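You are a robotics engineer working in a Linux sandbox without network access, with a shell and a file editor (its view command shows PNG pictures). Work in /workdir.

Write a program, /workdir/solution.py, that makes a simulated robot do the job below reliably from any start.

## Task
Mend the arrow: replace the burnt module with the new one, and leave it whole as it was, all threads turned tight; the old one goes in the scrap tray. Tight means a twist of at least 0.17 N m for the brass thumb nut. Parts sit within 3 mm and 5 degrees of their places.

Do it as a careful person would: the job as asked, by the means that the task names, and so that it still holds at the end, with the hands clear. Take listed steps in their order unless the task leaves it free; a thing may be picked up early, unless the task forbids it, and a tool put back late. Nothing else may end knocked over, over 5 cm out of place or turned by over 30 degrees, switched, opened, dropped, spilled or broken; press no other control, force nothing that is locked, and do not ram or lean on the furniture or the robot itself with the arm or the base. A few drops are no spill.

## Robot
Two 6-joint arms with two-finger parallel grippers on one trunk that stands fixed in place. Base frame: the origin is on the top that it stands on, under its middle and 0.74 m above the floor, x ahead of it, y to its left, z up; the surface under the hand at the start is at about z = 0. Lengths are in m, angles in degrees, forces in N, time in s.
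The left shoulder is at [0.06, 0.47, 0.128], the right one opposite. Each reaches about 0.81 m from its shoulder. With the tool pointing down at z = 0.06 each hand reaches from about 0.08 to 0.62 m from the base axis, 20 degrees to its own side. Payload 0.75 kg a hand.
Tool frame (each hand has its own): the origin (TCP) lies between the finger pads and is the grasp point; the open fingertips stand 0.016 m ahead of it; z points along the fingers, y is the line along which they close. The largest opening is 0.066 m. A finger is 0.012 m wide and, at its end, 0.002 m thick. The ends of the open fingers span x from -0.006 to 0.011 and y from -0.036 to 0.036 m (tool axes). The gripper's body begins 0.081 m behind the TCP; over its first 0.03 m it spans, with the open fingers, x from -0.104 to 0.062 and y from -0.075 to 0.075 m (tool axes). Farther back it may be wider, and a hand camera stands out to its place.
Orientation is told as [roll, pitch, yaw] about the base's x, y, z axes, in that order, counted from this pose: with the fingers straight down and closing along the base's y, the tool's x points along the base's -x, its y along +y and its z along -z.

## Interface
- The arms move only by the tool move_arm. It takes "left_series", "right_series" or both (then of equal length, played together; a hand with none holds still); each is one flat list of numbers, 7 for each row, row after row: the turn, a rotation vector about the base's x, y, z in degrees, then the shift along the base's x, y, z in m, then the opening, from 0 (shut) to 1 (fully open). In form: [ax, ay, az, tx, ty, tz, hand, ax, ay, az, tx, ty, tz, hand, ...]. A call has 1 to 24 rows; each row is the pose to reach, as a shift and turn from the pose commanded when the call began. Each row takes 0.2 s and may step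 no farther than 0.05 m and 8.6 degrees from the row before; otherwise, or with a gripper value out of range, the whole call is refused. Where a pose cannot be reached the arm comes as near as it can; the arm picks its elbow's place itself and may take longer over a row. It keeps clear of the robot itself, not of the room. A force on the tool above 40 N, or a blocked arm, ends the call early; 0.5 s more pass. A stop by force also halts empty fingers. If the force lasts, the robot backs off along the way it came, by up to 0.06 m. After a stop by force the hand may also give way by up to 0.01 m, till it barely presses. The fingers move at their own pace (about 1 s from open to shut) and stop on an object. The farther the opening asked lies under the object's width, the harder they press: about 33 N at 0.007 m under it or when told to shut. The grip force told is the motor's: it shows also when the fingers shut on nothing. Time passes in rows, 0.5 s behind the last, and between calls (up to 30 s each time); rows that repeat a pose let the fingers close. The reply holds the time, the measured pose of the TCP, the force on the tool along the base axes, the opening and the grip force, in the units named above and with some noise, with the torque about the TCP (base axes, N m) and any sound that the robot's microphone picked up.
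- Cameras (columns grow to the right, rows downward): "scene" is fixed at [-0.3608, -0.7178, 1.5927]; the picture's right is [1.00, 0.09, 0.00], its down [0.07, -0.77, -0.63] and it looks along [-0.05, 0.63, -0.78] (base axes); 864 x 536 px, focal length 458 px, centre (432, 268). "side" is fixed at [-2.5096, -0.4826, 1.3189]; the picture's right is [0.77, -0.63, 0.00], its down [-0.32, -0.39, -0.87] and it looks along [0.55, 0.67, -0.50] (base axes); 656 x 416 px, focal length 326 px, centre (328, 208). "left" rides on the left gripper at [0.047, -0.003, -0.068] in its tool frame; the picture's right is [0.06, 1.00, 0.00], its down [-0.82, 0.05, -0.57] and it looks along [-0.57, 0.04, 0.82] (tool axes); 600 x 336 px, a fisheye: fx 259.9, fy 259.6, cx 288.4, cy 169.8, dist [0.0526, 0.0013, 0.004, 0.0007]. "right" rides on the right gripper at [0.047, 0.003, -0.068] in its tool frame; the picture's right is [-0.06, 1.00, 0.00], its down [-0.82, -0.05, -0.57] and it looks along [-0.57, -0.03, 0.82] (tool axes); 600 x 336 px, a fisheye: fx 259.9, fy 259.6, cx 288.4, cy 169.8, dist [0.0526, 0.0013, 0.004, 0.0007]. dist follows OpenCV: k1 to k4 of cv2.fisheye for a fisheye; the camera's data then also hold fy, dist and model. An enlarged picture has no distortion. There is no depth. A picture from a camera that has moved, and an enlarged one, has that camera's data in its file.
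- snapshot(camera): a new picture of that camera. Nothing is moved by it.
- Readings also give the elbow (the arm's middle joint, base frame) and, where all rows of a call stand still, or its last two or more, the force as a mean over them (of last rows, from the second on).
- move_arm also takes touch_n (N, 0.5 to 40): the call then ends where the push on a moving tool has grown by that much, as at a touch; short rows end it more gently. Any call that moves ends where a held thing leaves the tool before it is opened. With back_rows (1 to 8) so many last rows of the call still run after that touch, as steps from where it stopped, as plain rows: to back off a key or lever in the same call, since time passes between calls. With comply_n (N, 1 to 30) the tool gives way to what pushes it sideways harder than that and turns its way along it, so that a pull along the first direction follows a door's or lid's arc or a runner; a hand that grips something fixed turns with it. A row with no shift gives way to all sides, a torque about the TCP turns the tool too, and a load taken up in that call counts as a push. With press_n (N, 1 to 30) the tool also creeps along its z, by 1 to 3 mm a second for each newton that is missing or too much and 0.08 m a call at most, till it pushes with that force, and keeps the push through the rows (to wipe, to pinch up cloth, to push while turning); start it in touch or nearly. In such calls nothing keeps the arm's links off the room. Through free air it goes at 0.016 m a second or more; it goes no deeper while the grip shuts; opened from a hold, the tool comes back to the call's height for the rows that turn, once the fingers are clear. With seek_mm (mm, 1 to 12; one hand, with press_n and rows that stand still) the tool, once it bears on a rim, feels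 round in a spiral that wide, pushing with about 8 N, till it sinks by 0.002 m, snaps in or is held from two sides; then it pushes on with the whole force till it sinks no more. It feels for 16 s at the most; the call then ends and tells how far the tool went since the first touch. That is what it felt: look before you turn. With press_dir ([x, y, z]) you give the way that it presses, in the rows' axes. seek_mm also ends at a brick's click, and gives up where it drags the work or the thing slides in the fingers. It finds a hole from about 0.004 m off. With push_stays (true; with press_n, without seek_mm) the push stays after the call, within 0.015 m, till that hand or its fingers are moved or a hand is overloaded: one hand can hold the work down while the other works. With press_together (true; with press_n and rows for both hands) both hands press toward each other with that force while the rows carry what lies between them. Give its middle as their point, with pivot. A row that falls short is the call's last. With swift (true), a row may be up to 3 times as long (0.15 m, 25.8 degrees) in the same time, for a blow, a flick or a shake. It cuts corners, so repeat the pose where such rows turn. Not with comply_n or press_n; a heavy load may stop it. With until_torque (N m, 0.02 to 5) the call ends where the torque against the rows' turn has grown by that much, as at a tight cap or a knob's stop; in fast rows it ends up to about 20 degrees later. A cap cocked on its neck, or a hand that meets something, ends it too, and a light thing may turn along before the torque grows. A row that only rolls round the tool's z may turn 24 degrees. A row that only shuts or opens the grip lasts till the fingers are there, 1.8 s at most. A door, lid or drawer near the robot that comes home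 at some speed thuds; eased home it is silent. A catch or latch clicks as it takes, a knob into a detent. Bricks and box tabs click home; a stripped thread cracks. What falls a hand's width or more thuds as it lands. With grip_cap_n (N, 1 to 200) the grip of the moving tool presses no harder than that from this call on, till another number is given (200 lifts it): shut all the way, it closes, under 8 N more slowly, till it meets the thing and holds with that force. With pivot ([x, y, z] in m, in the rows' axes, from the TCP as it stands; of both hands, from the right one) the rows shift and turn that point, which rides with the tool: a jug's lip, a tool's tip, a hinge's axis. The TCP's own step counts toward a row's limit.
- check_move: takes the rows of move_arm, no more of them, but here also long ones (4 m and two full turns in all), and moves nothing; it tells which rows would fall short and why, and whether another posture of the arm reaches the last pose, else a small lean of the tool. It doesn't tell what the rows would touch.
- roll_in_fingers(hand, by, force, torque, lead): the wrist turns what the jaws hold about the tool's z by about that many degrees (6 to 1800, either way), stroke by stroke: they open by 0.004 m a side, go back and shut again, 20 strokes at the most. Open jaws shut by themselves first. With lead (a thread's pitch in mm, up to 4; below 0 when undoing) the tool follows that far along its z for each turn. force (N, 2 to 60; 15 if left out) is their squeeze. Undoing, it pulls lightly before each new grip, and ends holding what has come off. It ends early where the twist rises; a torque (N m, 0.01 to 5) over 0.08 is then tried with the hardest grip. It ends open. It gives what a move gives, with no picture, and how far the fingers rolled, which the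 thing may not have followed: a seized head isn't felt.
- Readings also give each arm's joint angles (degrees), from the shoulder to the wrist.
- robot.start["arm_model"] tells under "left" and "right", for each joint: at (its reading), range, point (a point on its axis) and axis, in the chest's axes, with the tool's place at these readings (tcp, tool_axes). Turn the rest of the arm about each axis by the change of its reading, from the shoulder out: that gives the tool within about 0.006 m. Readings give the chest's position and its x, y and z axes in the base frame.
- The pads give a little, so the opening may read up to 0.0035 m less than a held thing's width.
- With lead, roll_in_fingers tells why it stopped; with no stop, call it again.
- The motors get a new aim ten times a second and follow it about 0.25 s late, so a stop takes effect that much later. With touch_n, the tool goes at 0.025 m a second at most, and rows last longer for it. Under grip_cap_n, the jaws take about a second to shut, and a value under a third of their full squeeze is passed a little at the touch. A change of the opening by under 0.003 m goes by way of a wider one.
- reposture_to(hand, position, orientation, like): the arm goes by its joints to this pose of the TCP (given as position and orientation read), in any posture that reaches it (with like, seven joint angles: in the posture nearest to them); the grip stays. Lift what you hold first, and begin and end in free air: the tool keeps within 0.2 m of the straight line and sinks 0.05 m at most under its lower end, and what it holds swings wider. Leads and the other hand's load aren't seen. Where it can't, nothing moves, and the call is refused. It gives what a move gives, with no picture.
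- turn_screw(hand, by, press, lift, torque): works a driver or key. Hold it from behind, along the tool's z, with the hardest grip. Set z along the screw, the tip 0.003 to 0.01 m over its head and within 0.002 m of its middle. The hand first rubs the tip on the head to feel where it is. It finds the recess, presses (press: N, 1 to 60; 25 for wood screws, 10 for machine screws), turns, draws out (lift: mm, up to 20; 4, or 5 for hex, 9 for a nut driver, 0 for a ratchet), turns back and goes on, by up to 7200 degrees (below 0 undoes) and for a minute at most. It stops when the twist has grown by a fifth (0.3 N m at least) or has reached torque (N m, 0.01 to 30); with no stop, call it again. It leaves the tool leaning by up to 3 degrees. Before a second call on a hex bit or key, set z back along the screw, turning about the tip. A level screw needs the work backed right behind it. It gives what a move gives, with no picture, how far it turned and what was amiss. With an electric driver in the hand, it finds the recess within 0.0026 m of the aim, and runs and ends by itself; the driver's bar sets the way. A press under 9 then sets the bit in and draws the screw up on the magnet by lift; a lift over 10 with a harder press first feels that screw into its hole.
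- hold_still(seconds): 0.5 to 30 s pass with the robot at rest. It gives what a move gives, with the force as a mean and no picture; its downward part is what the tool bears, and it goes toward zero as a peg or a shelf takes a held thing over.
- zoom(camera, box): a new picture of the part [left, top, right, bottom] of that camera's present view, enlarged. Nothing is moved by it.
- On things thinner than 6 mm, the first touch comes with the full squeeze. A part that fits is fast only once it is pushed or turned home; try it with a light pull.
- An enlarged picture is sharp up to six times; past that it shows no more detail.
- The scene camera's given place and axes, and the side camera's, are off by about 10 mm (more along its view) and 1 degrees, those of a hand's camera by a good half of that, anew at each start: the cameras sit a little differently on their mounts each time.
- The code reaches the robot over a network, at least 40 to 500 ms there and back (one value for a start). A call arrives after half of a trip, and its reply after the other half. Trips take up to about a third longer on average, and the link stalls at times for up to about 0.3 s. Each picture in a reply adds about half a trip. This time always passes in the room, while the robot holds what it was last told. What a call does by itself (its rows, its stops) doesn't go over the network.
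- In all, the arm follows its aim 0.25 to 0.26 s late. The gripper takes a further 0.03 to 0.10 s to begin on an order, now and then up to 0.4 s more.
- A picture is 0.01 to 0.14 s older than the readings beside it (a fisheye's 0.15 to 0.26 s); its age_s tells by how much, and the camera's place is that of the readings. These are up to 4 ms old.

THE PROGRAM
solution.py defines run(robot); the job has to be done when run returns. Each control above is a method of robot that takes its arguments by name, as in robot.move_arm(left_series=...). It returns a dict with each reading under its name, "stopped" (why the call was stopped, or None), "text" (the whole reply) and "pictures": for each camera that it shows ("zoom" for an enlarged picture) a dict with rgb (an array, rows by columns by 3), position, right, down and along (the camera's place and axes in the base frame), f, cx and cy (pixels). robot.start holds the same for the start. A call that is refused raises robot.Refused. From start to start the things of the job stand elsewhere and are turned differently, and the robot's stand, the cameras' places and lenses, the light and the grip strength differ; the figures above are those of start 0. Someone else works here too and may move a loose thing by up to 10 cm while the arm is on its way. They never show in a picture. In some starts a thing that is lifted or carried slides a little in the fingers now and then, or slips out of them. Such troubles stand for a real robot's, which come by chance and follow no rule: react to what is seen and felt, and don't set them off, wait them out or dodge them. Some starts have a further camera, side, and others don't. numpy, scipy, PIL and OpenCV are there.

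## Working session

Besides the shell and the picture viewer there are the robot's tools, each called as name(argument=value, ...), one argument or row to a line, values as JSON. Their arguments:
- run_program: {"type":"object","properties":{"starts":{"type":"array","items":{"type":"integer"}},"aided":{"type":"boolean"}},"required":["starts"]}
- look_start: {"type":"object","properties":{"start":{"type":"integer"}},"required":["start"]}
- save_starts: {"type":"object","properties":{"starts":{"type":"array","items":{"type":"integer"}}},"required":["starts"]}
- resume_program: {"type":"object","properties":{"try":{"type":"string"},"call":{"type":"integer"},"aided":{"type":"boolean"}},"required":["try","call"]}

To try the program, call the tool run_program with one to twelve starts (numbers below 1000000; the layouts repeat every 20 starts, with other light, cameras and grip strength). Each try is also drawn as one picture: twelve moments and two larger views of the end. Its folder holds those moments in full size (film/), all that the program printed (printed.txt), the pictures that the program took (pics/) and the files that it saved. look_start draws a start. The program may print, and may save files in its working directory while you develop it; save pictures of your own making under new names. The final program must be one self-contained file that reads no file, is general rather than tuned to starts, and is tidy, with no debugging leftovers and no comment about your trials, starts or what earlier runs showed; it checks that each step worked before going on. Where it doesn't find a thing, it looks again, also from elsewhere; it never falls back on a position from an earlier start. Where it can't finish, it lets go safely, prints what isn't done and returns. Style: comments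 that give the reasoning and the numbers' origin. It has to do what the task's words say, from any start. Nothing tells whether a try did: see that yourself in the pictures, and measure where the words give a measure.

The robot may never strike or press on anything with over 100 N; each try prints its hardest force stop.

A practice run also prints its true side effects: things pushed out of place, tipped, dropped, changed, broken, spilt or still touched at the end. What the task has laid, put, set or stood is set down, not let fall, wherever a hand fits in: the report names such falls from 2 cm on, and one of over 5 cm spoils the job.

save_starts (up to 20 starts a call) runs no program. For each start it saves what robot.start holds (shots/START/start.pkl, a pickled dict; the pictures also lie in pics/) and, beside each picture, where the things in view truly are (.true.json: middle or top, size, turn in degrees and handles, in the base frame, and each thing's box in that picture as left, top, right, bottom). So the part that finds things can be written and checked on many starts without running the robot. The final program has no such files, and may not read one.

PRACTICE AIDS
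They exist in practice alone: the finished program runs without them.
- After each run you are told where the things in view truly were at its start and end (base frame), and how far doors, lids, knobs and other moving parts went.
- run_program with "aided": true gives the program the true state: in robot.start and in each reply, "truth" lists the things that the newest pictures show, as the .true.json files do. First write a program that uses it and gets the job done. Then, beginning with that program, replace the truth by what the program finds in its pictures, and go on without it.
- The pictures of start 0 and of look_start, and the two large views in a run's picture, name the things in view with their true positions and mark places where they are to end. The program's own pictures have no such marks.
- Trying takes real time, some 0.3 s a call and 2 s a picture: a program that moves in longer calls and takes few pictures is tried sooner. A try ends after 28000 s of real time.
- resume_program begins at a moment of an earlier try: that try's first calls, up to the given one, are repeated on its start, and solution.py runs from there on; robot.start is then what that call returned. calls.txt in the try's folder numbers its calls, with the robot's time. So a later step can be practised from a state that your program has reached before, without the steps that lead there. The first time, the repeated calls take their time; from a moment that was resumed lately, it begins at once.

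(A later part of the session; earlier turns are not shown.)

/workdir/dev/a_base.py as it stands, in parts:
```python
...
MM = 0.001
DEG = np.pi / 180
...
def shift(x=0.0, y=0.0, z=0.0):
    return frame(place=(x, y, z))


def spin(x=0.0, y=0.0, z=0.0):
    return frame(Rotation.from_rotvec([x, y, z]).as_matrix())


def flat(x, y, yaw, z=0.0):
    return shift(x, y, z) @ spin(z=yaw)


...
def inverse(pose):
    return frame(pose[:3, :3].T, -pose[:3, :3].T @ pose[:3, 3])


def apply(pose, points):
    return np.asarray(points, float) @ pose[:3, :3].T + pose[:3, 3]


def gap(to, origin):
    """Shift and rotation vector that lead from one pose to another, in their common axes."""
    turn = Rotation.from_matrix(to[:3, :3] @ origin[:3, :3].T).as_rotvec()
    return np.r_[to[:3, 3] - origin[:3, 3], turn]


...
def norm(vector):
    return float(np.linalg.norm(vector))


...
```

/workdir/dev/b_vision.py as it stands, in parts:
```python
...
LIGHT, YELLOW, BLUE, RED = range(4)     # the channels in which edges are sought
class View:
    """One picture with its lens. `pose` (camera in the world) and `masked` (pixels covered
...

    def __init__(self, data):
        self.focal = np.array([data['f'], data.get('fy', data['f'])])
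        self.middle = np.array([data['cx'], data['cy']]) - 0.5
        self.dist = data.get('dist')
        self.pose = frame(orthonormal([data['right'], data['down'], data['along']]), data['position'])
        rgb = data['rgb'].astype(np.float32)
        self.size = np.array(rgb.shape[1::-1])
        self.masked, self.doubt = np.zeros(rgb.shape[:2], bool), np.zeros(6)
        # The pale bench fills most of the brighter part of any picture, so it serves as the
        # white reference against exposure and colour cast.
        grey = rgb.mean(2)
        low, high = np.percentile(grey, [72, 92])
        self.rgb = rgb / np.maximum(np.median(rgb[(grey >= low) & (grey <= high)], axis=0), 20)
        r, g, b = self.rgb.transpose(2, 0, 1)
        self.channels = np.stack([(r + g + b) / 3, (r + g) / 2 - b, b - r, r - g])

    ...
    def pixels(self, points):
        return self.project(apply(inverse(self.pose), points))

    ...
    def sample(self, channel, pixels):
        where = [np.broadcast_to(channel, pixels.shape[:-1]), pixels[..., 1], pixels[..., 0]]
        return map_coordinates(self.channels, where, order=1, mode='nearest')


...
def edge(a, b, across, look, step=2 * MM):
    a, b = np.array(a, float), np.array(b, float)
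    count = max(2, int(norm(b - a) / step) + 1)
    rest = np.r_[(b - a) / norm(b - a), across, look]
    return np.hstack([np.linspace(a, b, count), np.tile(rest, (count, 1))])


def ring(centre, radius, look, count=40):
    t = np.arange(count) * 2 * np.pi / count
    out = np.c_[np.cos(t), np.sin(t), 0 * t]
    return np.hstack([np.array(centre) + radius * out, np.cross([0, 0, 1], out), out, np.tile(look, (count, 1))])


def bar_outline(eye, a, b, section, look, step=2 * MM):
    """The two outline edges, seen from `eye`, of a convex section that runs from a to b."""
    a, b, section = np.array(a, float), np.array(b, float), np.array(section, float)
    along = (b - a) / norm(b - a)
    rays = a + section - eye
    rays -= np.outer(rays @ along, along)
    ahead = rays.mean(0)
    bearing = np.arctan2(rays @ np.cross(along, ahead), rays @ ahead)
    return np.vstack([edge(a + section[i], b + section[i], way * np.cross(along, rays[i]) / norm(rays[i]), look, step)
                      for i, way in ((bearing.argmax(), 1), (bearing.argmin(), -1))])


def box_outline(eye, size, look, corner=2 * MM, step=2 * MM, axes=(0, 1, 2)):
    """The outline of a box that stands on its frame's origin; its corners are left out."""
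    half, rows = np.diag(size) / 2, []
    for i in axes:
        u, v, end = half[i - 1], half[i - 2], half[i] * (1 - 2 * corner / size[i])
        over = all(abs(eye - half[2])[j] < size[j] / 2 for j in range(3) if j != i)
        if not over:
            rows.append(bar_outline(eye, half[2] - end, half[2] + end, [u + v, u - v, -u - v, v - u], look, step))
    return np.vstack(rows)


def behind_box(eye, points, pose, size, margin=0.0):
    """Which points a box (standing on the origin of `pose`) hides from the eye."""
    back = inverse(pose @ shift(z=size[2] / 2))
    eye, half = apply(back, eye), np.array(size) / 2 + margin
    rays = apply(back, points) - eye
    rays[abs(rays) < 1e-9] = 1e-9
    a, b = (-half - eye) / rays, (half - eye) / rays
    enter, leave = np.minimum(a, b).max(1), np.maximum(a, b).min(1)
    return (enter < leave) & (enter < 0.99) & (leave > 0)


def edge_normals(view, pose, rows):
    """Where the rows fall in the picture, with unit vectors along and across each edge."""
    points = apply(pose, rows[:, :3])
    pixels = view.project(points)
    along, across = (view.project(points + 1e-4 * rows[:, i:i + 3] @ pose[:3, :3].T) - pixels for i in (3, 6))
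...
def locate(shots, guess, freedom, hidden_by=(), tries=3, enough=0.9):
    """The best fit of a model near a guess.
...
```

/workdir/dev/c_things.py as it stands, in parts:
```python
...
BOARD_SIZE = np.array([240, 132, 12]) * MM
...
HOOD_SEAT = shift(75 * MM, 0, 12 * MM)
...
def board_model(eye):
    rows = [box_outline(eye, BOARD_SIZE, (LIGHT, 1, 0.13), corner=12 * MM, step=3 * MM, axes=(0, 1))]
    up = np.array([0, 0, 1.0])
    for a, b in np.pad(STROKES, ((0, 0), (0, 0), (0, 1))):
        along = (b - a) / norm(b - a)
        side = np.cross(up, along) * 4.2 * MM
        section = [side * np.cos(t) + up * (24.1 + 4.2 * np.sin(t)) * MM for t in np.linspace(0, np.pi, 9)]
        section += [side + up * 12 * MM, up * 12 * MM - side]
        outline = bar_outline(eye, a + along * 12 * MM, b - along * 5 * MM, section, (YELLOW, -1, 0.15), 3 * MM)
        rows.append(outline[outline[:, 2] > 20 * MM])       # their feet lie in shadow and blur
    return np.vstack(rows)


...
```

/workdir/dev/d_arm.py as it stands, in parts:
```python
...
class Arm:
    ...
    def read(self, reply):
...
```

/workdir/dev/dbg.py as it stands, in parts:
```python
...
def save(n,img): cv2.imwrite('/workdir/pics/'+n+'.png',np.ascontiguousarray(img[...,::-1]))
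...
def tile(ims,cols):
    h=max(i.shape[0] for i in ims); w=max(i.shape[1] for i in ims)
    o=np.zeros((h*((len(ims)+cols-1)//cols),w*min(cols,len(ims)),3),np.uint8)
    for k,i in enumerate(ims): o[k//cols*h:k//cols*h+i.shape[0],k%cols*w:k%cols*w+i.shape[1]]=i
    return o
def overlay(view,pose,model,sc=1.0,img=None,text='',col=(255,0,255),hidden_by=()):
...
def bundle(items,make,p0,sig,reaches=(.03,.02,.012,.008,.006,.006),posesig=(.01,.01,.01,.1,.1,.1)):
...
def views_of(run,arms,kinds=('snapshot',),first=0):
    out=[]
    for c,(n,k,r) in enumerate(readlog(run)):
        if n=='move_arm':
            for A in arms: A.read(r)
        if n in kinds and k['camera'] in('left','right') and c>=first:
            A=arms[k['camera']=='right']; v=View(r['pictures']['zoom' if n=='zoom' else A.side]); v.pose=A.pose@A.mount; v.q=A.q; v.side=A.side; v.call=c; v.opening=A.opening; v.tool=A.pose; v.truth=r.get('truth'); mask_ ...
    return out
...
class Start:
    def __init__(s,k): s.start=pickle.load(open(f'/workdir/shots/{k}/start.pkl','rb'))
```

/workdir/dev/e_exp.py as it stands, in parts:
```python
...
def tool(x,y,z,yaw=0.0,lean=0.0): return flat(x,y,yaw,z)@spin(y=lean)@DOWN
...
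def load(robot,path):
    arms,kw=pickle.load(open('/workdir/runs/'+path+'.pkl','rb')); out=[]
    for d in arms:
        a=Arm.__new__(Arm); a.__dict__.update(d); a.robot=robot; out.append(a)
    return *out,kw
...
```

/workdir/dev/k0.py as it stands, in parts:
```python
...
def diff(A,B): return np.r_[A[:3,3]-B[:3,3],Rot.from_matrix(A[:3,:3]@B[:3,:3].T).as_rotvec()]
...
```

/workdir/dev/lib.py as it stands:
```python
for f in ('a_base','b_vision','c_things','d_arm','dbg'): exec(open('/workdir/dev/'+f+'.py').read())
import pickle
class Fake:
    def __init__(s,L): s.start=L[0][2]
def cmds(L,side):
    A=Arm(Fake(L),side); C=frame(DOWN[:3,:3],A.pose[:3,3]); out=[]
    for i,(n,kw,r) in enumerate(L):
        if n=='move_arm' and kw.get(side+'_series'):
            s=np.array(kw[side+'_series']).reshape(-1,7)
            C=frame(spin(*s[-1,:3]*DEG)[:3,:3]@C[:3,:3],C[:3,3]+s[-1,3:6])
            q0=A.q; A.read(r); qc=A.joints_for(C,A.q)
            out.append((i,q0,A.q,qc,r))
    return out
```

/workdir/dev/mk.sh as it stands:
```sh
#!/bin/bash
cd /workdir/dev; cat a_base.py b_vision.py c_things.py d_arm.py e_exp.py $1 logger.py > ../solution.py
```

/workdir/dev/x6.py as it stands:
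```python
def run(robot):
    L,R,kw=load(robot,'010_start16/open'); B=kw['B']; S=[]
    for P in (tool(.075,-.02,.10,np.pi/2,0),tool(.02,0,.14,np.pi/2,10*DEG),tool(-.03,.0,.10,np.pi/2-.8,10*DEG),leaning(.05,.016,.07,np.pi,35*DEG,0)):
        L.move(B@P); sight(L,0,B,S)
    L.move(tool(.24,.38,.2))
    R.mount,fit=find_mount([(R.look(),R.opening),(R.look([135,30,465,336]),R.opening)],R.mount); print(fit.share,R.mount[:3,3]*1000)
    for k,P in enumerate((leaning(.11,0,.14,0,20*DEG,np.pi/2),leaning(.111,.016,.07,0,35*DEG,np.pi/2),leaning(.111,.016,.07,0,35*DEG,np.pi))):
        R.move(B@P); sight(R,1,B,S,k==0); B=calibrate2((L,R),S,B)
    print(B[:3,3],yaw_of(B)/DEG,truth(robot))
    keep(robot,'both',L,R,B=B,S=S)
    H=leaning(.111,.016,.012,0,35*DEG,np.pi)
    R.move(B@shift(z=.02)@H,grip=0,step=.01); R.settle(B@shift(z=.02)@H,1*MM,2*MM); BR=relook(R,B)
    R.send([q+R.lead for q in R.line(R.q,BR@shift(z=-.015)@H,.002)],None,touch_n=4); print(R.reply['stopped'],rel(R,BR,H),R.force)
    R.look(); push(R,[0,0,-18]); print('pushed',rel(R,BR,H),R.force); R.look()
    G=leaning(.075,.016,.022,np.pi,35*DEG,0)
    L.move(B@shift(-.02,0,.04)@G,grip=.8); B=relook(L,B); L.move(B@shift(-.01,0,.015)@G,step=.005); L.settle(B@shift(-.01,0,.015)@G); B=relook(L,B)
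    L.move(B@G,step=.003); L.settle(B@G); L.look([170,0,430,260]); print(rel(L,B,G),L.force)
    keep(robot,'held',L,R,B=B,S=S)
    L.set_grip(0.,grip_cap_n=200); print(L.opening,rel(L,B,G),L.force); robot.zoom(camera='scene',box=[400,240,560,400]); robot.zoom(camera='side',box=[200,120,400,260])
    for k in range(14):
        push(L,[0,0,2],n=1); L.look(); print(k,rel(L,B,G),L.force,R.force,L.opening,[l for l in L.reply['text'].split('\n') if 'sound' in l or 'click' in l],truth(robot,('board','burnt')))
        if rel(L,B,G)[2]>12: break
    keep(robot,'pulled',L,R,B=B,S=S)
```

View /workdir/pics/m.png

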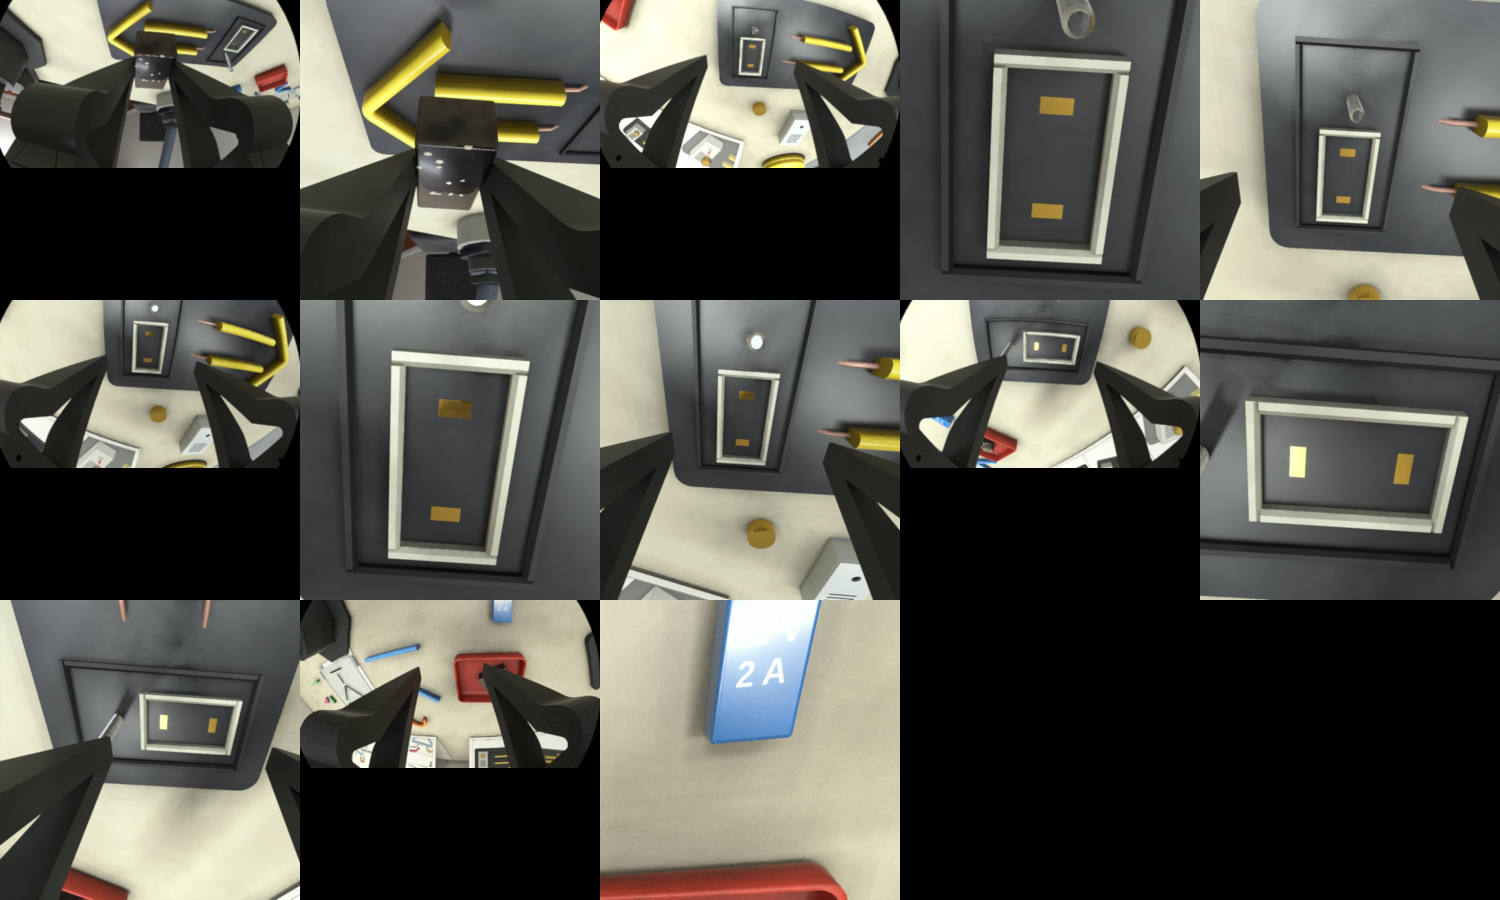

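```bash
cd /workdir/dev; cp b_vision.py old_b.py; cp c_things.py old_c.py; python3 - <<'E'
s=open('b_vision.py').read()
s=s.replace('''    def __init__(self, data):
        self.focal''','''    def __init__(self, data, white=None):
        self.focal''')
s=s.replace('''        # The pale bench fills most of the brighter part of any picture, so it serves as the
        # white reference against exposure and colour cast.
        grey = rgb.mean(2)
        low, high = np.percentile(grey, [72, 92])
        self.rgb = rgb / np.maximum(np.median(rgb[(grey >= low) & (grey <= high)], axis=0), 20)
''','''        if white is None:
            # The pale bench fills most of the brighter part of a wide view, so it serves as the
            # white reference against exposure and colour cast.
            grey = rgb.mean(2)
            low, high = np.percentile(grey, [72, 92])
            white = np.maximum(np.median(rgb[(grey >= low) & (grey <= high)], axis=0), 20)
        self.white, self.rgb = white, rgb / white
''')
a=s.index('def bar_outline'); b=s.index('def behind_box')
s=s[:a]+'''def bar_outline(eye, a, b, section, look, step=2 * MM):
    """The two outline edges, seen from `eye`, of a convex section that runs from a to b."""
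    a, b, section = np.array(a, float), np.array(b, float), np.array(section, float)
    along = (b - a) / norm(b - a)
    rays = a + section - eye
    rays -= np.outer(rays @ along, along)
    ahead = rays.mean(0)
    bearing = np.arctan2(rays @ np.cross(along, ahead), rays @ ahead)
    return np.vstack([edge(a + section[i], b + section[i], way * np.cross(along, rays[i]) / norm(rays[i]), look, step)
                      for i, way in ((bearing.argmax(), 1), (bearing.argmin(), -1))])


def outline(eye, corners, look, count=70):
    """The outline of a convex body with these corners, seen from `eye`."""
    rays = corners - eye
    ahead = np.clip(0, rays.min(0), rays.max(0)) + 1e-6 * rays.mean(0)
    right = np.cross(ahead, [0.6, 0.7, 0.1])
    plane = np.c_[rays @ right * norm(ahead), rays @ np.cross(ahead, right)] / (rays @ ahead)[:, None]
    hull = cv2.convexHull(np.float32(plane / abs(plane).max() * 1000), returnPoints=False)[:, 0]
    loop = rays[np.r_[hull, hull[0]]]
    far = np.linalg.norm(loop, axis=1)
    reached = np.r_[0, np.cumsum(np.linalg.norm(np.diff(loop / far[:, None], axis=0), axis=1))]
    i, part = np.divmod(np.interp((np.arange(count) + 0.5) / count * reached[-1], reached, np.arange(len(loop))), 1)
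    i = i.astype(int)
    sides = loop[i + 1] - loop[i]
    along = sides / np.linalg.norm(sides, axis=1, keepdims=True)
    points = loop[i] + sides * part[:, None]
    return np.hstack([eye + points, along, np.cross(along, points) / far[i, None], np.tile(look, (count, 1))])


def rounded(width, length, radius, z, count=5):
    """The corners of a level oblong with rounded corners."""
    quarter = np.linspace(0, np.pi / 2, count)
    arc = np.c_[width / 2 - radius * (1 - np.cos(quarter)), length / 2 - radius * (1 - np.sin(quarter)), z + 0 * quarter]
    return np.vstack([arc * [x, y, 1] for x in (1, -1) for y in (1, -1)])


'''+s[b:]
open('b_vision.py','w').write(s)
s=open('c_things.py').read()
s=s.replace("rows = [box_outline(eye, BOARD_SIZE, (LIGHT, 1, 0.13), corner=12 * MM, step=3 * MM, axes=(0, 1))]","rows = [outline(eye, np.vstack([rounded(*BOARD_SIZE[:2], 12 * MM, z) for z in (0, 12 * MM)]), (LIGHT, 1, 0.13), 200)]")
s=s.replace("outline = bar_outline","sides = bar_outline").replace("rows.append(outline[outline[:, 2] > 20 * MM])","rows.append(sides[sides[:, 2] > 20 * MM])")
open('c_things.py','w').write(s)
s=open('dbg.py').read()
s=s.replace("v=View(r['pictures']['zoom' if n=='zoom' else A.side]);","v=View(r['pictures']['zoom' if n=='zoom' else A.side],getattr(A,'white',np.array([212.,210,184])));")
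open('dbg.py','w').write(s)
E
cat > t23.py <<'E'
exec(open('lib.py').read()); exec(open('e_exp.py').read())
L,R,kw=load(None,'016_start16/pulled'); B=kw['B']
V=views_of('019_start16',(L,R),('snapshot','zoom'))
def make(p,tag):
    def model(eye):
        rows=[outline(eye,np.vstack([rounded(.24,.132,p['cr']*MM,z) for z in (0,12*MM)]),(LIGHT,1,.13),200),board_model(eye)[200:]]
        c=np.array([p['sx'],p['sy'],12])*MM; up=np.array([0,0,1.])
        for out,half,ln in (((1,0,0),p['wx'],21),((-1,0,0),p['wx'],21),((0,1,0),p['wy'],10),((0,-1,0),p['wy'],10)):
            out=np.array(out,float); al=np.cross(up,out)*ln*MM
            sec=[(out*(half+a)+up*b)*MM for a,b in ((0,0),(p['t'],0),(p['t'],p['h']),(p['t2'],p['h']),(0,p['h']-p['c']))]
            rows.append(bar_outline(eye,c-al,c+al,sec,(LIGHT,-1,.15)))
        for y in (-1,1):
            cc=np.array([p['kx'],p['ky']+y*p['kd'],12+p['kz']])*MM
            rows.append(outline(eye,cc+np.array([[a*p['kw'],b*p['kl'],0] for a in (-1,1) for b in (-1,1)])*MM/2,(YELLOW,-1,.1),12))
        st=np.vstack([ring([p['ux']*MM,p['uy']*MM,z*MM],p['ur']*MM,(0,0,0),24)[:,:3] for z in (12,p['uz'])])
        rows.append(outline(eye,st,(LIGHT,0,.08),40))
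        return np.vstack(rows)
    return model
p=dict(cr=12,sx=75,sy=16,wx=12.5,wy=23.5,t=2.5,t2=2,h=5,c=2,kx=75,ky=16,kd=14,kz=0.2,kw=8,kl=4,ux=75,uy=-25,ur=3,uz=46.5)
items=[[V[k:k+3],B.copy(),lambda P:[],0] for k in range(9,27,3)]
for it in items: it[0][0].doubt=np.array([.002]*3+[.01]*3); it[1]=locate([(it[0][0],board_model)],B,[.002]*3+[.01]*3).pose
p=bundle(items,make,p,2.,reaches=(.012,.008,.006,.004,.004,.004))
for it in items: print(gap(it[1],B)*U)
save('m',tile([overlay(it[0][j],it[1],make(p,0)) for it in items[:4] for j in (1,2)][:6],3))
E
python3 t23.py
```

```text
share 0.8946772366930917 rms 0.0008645271782816977
cr=11.93±0.31  sx=74.97±0.08  sy=15.12±0.07  wx=12.41±0.03  wy=23.43±0.05  t=3.19±0.04  t2=2.00±2.00  h=5.06±0.18  c=1.50±0.29  kx=74.97±0.09  ky=15.11±0.08  kd=14.06±0.04  kz=-0.08±0.18  kw=8.29±0.11  kl=4.31±0.08  ux=75.35±0.12  uy=-25.08±0.12  ur=2.81±0.05  uz=46.10±0.41
[ 0.98  1.3   0.77 -0.15  0.14 -0.15]
[ 1.09  0.78  0.76  0.01 -0.07 -0.06]
[ 0.95  0.78  0.83 -0.08  0.08  0.06]
[ 1.37  0.72  0.61  0.29 -0.33 -0.09]
[ 1.02  0.52 -0.23 -0.46 -0.49 -0.15]
[ 1.51  0.75 -0.06 -0.24 -0.51 -0.23]
```

View /workdir/pics/m.png

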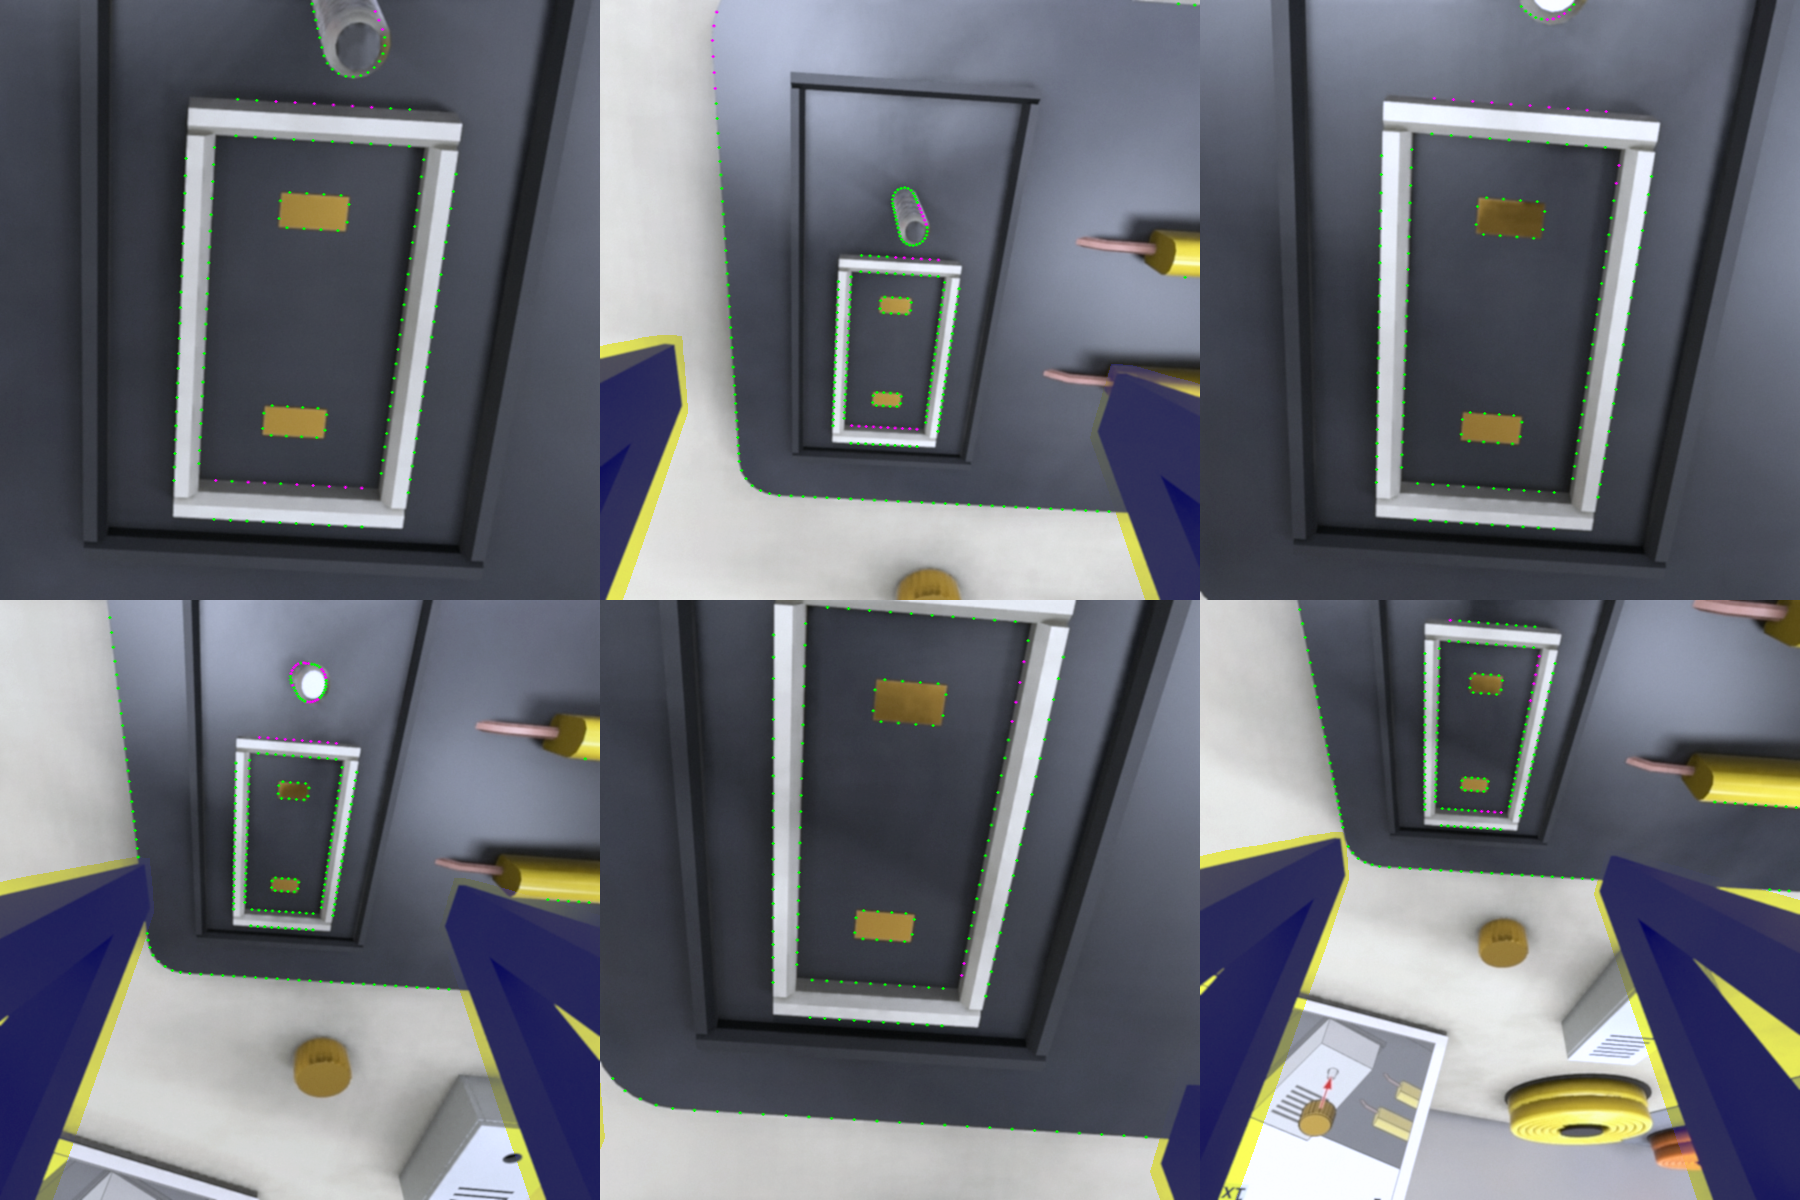

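```bash
cd /workdir/dev; cat > t24.py <<'E'
exec(open('lib.py').read()); exec(open('e_exp.py').read())
L,R,kw=load(None,'016_start16/pulled'); B=kw['B']
V=views_of('019_start16',(L,R),('snapshot','zoom'))
def mod(p,tag):
    w,l,h,r=p['w']*MM,p['l']*MM,p['h']*MM,p['r']*MM
    C=np.vstack([rounded(w-2*r*(1-np.cos(t)),l-2*r*(1-np.cos(t)),r*np.cos(t)+1e-5,h/2+s*(h/2-r*(1-np.sin(t))),4) for t in np.linspace(0,np.pi/2,4) for s in (1,-1)])
    return lambda eye: outline(eye,C,(BLUE,-1,.12))
p=dict(w=24,l=46,h=19,r=1.5)
N=flat(.163,-.119,80*DEG); side=shift(z=.012)@spin(y=np.pi/2)@shift(z=-.0095)
items=[]
for ks,G in (((27,28),N),((29,30),N),((35,36),flat(.202,-.039,-98*DEG)@side),((32,33),V[32].tool@inverse(tool(0,0,.023,np.pi/2))@side)):
    v=V[ks[1]]; v.doubt=np.array([.004]*3+[.02]*3); f=locate([(V[k],mod(p,0)) for k in ks[::-1]],G,[.004]*3+[.1]*3); print(f.share,gap(f.pose,G)*U,f.sigma*U)
    items.append([[V[k] for k in ks],f.pose,lambda P:[],0])
p=bundle(items,mod,p,dict(w=1,l=.05,h=1,r=1),reaches=(.012,.008,.006,.004,.004))
ims=[overlay(it[0][1],it[1],mod(p,0)) for it in items]
def tray(p,tag):
    C=np.vstack([rounded(p['w']*MM,p['l']*MM,p['r']*MM,z*MM) for z in (p['h'],p['h']-p['lip'])]+[rounded((p['w']-p['d'])*MM,(p['l']-p['d'])*MM,p['r']*MM,0)])
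    return lambda eye: outline(eye,C,(RED,-1,.1),120)
p=dict(w=110,l=90,h=24,r=8,lip=2,d=6); T=flat(.276,-.152,82*DEG); items=[]
for ks in ((4,5),(7,8),(27,),(29,),(35,),(34,)):
    v=V[ks[0]]; v.doubt=np.array([.004]*3+[.02]*3); f=locate([(V[k],tray(p,0)) for k in ks],T,[.004]*3+[.03]*3); print(f.share,f.count,gap(f.pose,T)*U)
    items.append([[V[k] for k in ks],f.pose,lambda P:[],0])
p=bundle(items,tray,p,dict(w=.05,l=2,h=2,r=3,lip=2,d=4),reaches=(.012,.008,.006,.004,.004))
ims+=[overlay(it[0][-1],it[1],tray(p,0)) for it in items[:4]]
save('m',cv2.resize(tile(ims,4),None,fx=.75,fy=.75,interpolation=cv2.INTER_AREA))
E
python3 t24.py
```

```text
0.9767441860465116 [ 4.72  5.65 -2.75  8.63 -0.34 -0.09] [0.5  1.33 3.1  4.66 1.67 0.89]
0.9642857142857143 [ 5.14  3.86 -3.43  2.06 -0.27 -0.44] [0.14 0.22 0.71 2.5  0.86 0.47]
0.9214285714285714 [ 1.62  1.84 -0.11  0.52 -2.28 -0.65] [1.02 0.33 0.6  0.36 3.39 1.76]
0.898876404494382 [ 0.31  0.04  0.95 -0.02 -0.7   0.01] [0.34 0.15 0.11 0.28 0.61 1.52]
share 0.9516483516483516 rms 0.0008797144008408024
w=24.05±0.45  l=46.00±0.05  h=18.86±0.15  r=1.35±0.47
0.673202614379085 103 [ 1.36  1.48  0.2   0.04 -0.79  0.49]
0.9536423841059603 144 [ 0.98  1.35  0.41  0.45 -0.55  0.51]
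0.9325842696629213 83 [ 3.59  2.71  0.3   0.39 -0.06  0.  ]
0.9523809523809523 80 [ 3.44  2.79 -0.08  0.45  0.21  0.08]
1.0 31 [ 0.93  1.1  -0.48 -0.24  0.31  0.31]
0.8974358974358975 35 [ 0.74  1.35 -3.79  0.82 -0.41  0.11]
share 0.8981818181818182 rms 0.0004736867471641068
w=110.00±0.05  l=89.61±0.58  h=23.41±1.31  r=9.85±0.56  lip=2.53±1.69  d=4.99±0.99
```

View /workdir/pics/m.png

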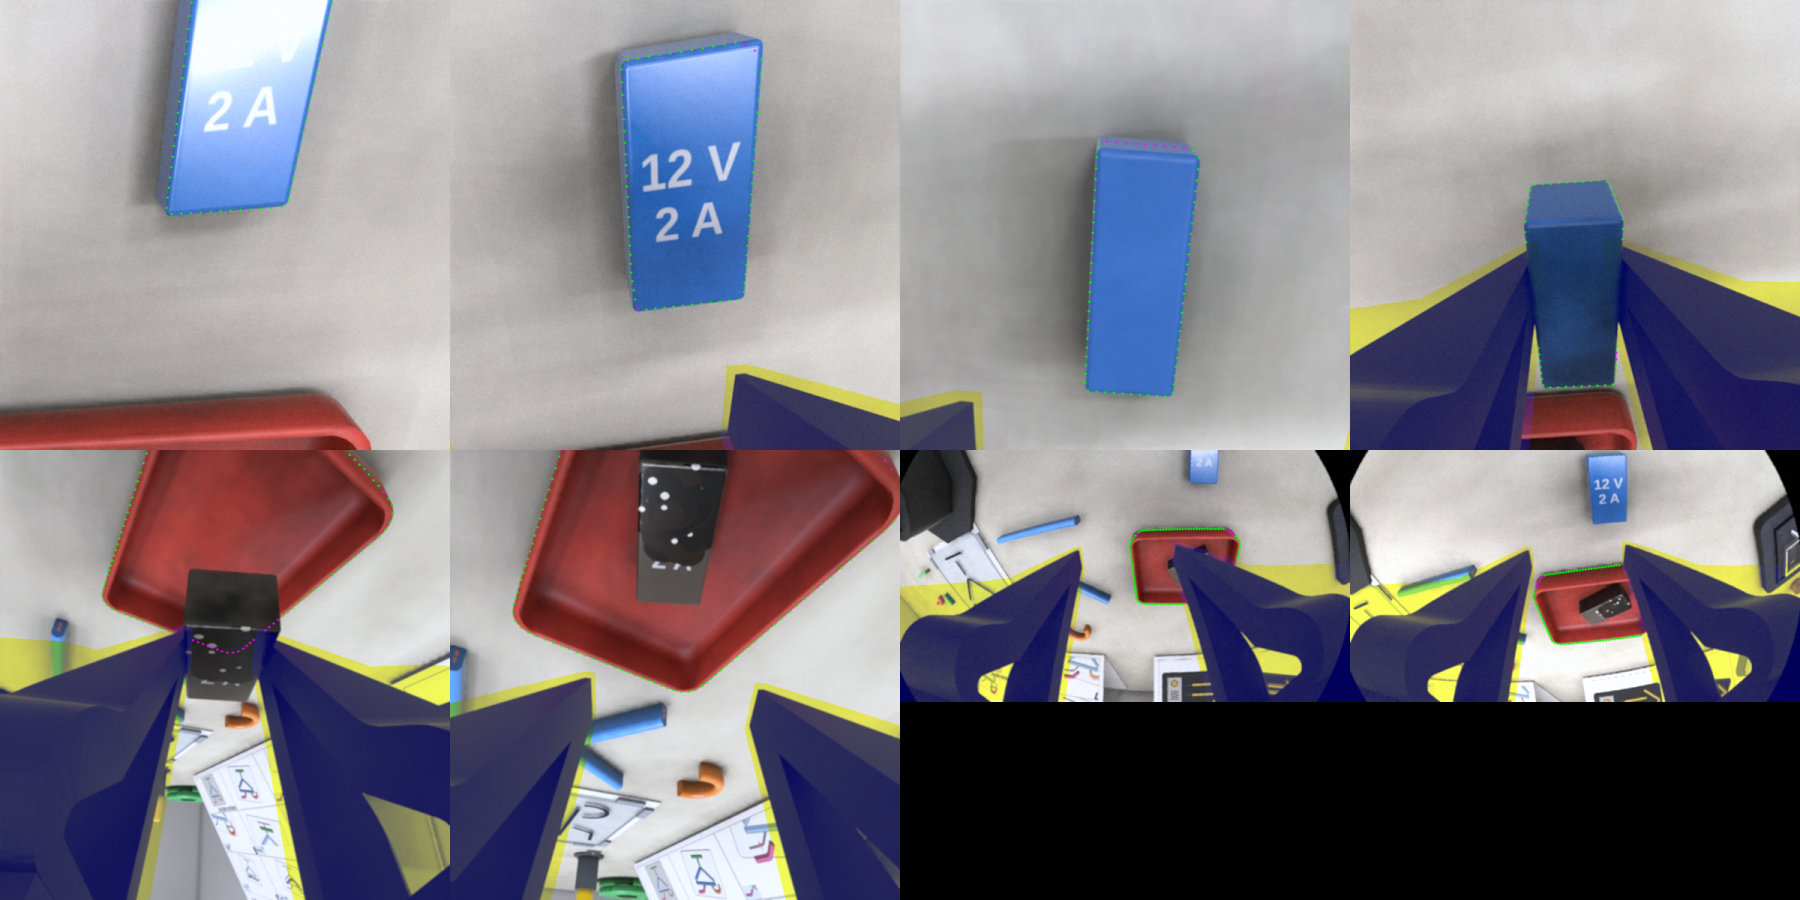

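```bash
cd /workdir/dev; cat > t25.py <<'E'
exec(open('lib.py').read()); exec(open('e_exp.py').read())
L,R,kw=load(None,'010_start16/open'); B=kw['B']
V=views_of('010_start16',(L,R),('snapshot','zoom'))
def nut(p,tag):
    C=np.vstack([ring([0,0,z*MM],r*MM,(0,0,0),32)[:,:3] for r,z in ((p['r']-p['c'],0),(p['r'],p['c']),(p['r'],p['h']-p['c']),(p['r']-p['c'],p['h']))])
    return lambda eye: np.vstack([outline(eye,C,(YELLOW,-1,.1),50),ring([0,0,p['h']*MM],p['t']*MM,(LIGHT,0,.05),40)])
p=dict(r=12.3,c=.6,h=14,t=11.7); items=[]
for k,G in ((8,None),(9,None),(11,None),(14,flat(.3575,.168,0)),(17,flat(.3575,.168,0)),(19,flat(.3575,.168,0)),(29,flat(.3575,.168,0)),(28,flat(.3575,.168,0))):
    v=V[k]; G=v.tool@inverse(tool(0,0,.018)) if G is None else G
    v.doubt=np.array([.001]*3+[.005]*3); f=locate([(v,nut(p,0))],G,[.004,.004,.002,.01,.01,.01]); print(k,f.share,f.count,gap(inverse(G)@f.pose,np.eye(4))*U)
    items.append([[v],f.pose,lambda P:[],0])
p=bundle(items,nut,p,dict(r=.1,c=.5,h=.05,t=1),reaches=(.012,.008,.006,.004,.004),posesig=(.002,.002,.002,.01,.01,.01))
ims=[overlay(it[0][0],it[1],nut(p,0),sc=2)[400:900,350:850] for it in items[:4]]
def hood(p,tag):
    def m(eye):
        rows=[outline(eye,np.vstack([rounded(p['w']*MM,p['l']*MM,1e-4,z*MM,2) for z in (28,27.9)]),(LIGHT,0,.1),120),ring([0,p['hy']*MM,.028],p['hr']*MM,(LIGHT,1,.15),16)]
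        for k in range(6):
            y=p['s0']+k*p['sd']
            for s in (1,-1):
                rows.append(edge(np.array([1-p['sw'],y+s*p['st']/2,28])*MM,np.array([p['sw']-1,y+s*p['st']/2,28])*MM,(0,s,0),(LIGHT,1,.15),5*MM))
                rows.append(edge(np.array([s*p['sw'],y-.1,28])*MM,np.array([s*p['sw'],y+.1,28])*MM,(s,0,0),(LIGHT,1,.15),5*MM)[:1])
        return np.vstack(rows)
    return m
items=[]
for s0 in (6,):
  p=dict(w=48,l=92,hy=-25,hr=3.75,s0=s0,sd=6,st=2,sw=14)
  for k in (17,19,22,23,24,25):
    v=V[k]; G=B@HOOD_SEAT if k<22 else v.tool@inverse(tool(0,0,.026,np.pi/2))
    v.doubt=np.array([.001]*3+[.005]*3); f=locate([(v,lambda e:hood(p,0)(e)[:136])],G,[.002,.002,.002,.01,.01,.01]); print(k,f.share,f.count,gap(inverse(G)@f.pose,np.eye(4))*U)
    items.append([[v],f.pose,lambda P:[],0])
v=items[1][0][0]; ys=np.arange(-46,46,.25); prof=v.sample(LIGHT,v.pixels(apply(items[1][1],np.c_[0*ys,ys,0*ys+28]*MM))); d=np.diff((prof<.5).astype(int)); print(ys[1:][d!=0]-.125)
e=ys[1:][d!=0][-12:]-.125; p.update(s0=e[:2].mean(),sd=(e[-2:].mean()-e[:2].mean())/5)
p=bundle(items,hood,p,dict(w=.05,l=.05,hy=1,hr=1,s0=1,sd=1,st=1,sw=2),reaches=(.02,.012,.008,.006,.004,.004))
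ims+=[overlay(it[0][0],it[1],hood(p,0)) for it in items[:4]]
save('m',cv2.resize(tile(ims,4),None,fx=.75,fy=.75,interpolation=cv2.INTER_AREA))
E
python3 t25.py
```

```text
8 0.9516129032258065 59 [ 1.04  0.18 -1.79  0.07  0.28 -0.  ]
9 0.9193548387096774 57 [ 1.02  0.17 -1.75  0.06  0.28 -0.01]
11 0.9508196721311475 58 [ 0.81  0.11 -1.58  0.01  0.24 -0.01]
14 0.9444444444444444 85 [ 3.77  2.01 -1.48 -0.05  0.16  0.  ]
17 0.9222222222222223 83 [ 4.38  1.57 -0.73 -0.06  0.02 -0.02]
19 0.9333333333333333 84 [ 5.05  1.24 -0.66 -0.06 -0.01 -0.02]
29 0.9222222222222223 83 [ 4.27  1.67 -1.35 -0.1   0.02 -0.02]
28 0.9 81 [ 4.29  1.76 -0.94 -0.06  0.04 -0.02]
share 0.9323899371069182 rms 0.000506617808307555
r=12.26±0.07  c=0.81±0.14  h=14.00±0.05  t=11.70±0.08
17 0.8854961832061069 116 [ 0.11  0.    0.32  0.16 -0.    0.01]
19 0.8088235294117647 110 [ 0.6  -0.08  0.51  0.3  -0.01 -0.09]
22 0.8448275862068966 98 [-0.04 -1.07  0.26  0.3  -0.18 -0.31]
23 0.8173913043478261 94 [-0.05 -1.    0.27  0.34 -0.18 -0.3 ]
24 0.808695652173913 93 [-0.05 -1.    0.27  0.31 -0.21 -0.27]
25 0.8521739130434782 98 [-0.04 -1.02  0.26  0.22 -0.25 -0.25]
[-29.12 -28.12 -25.12 -21.88   2.38   4.38   8.38  10.38  14.38  16.38  20.62  22.38  26.38  28.38  32.38  34.38]
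share 0.9577922077922078 rms 0.0003188142269064157
w=48.00±0.05  l=92.00±0.05  hy=-24.93±0.07  hr=4.20±0.04  s0=3.35±0.07  sd=6.02±0.02  st=1.97±0.05  sw=14.06±0.06
```

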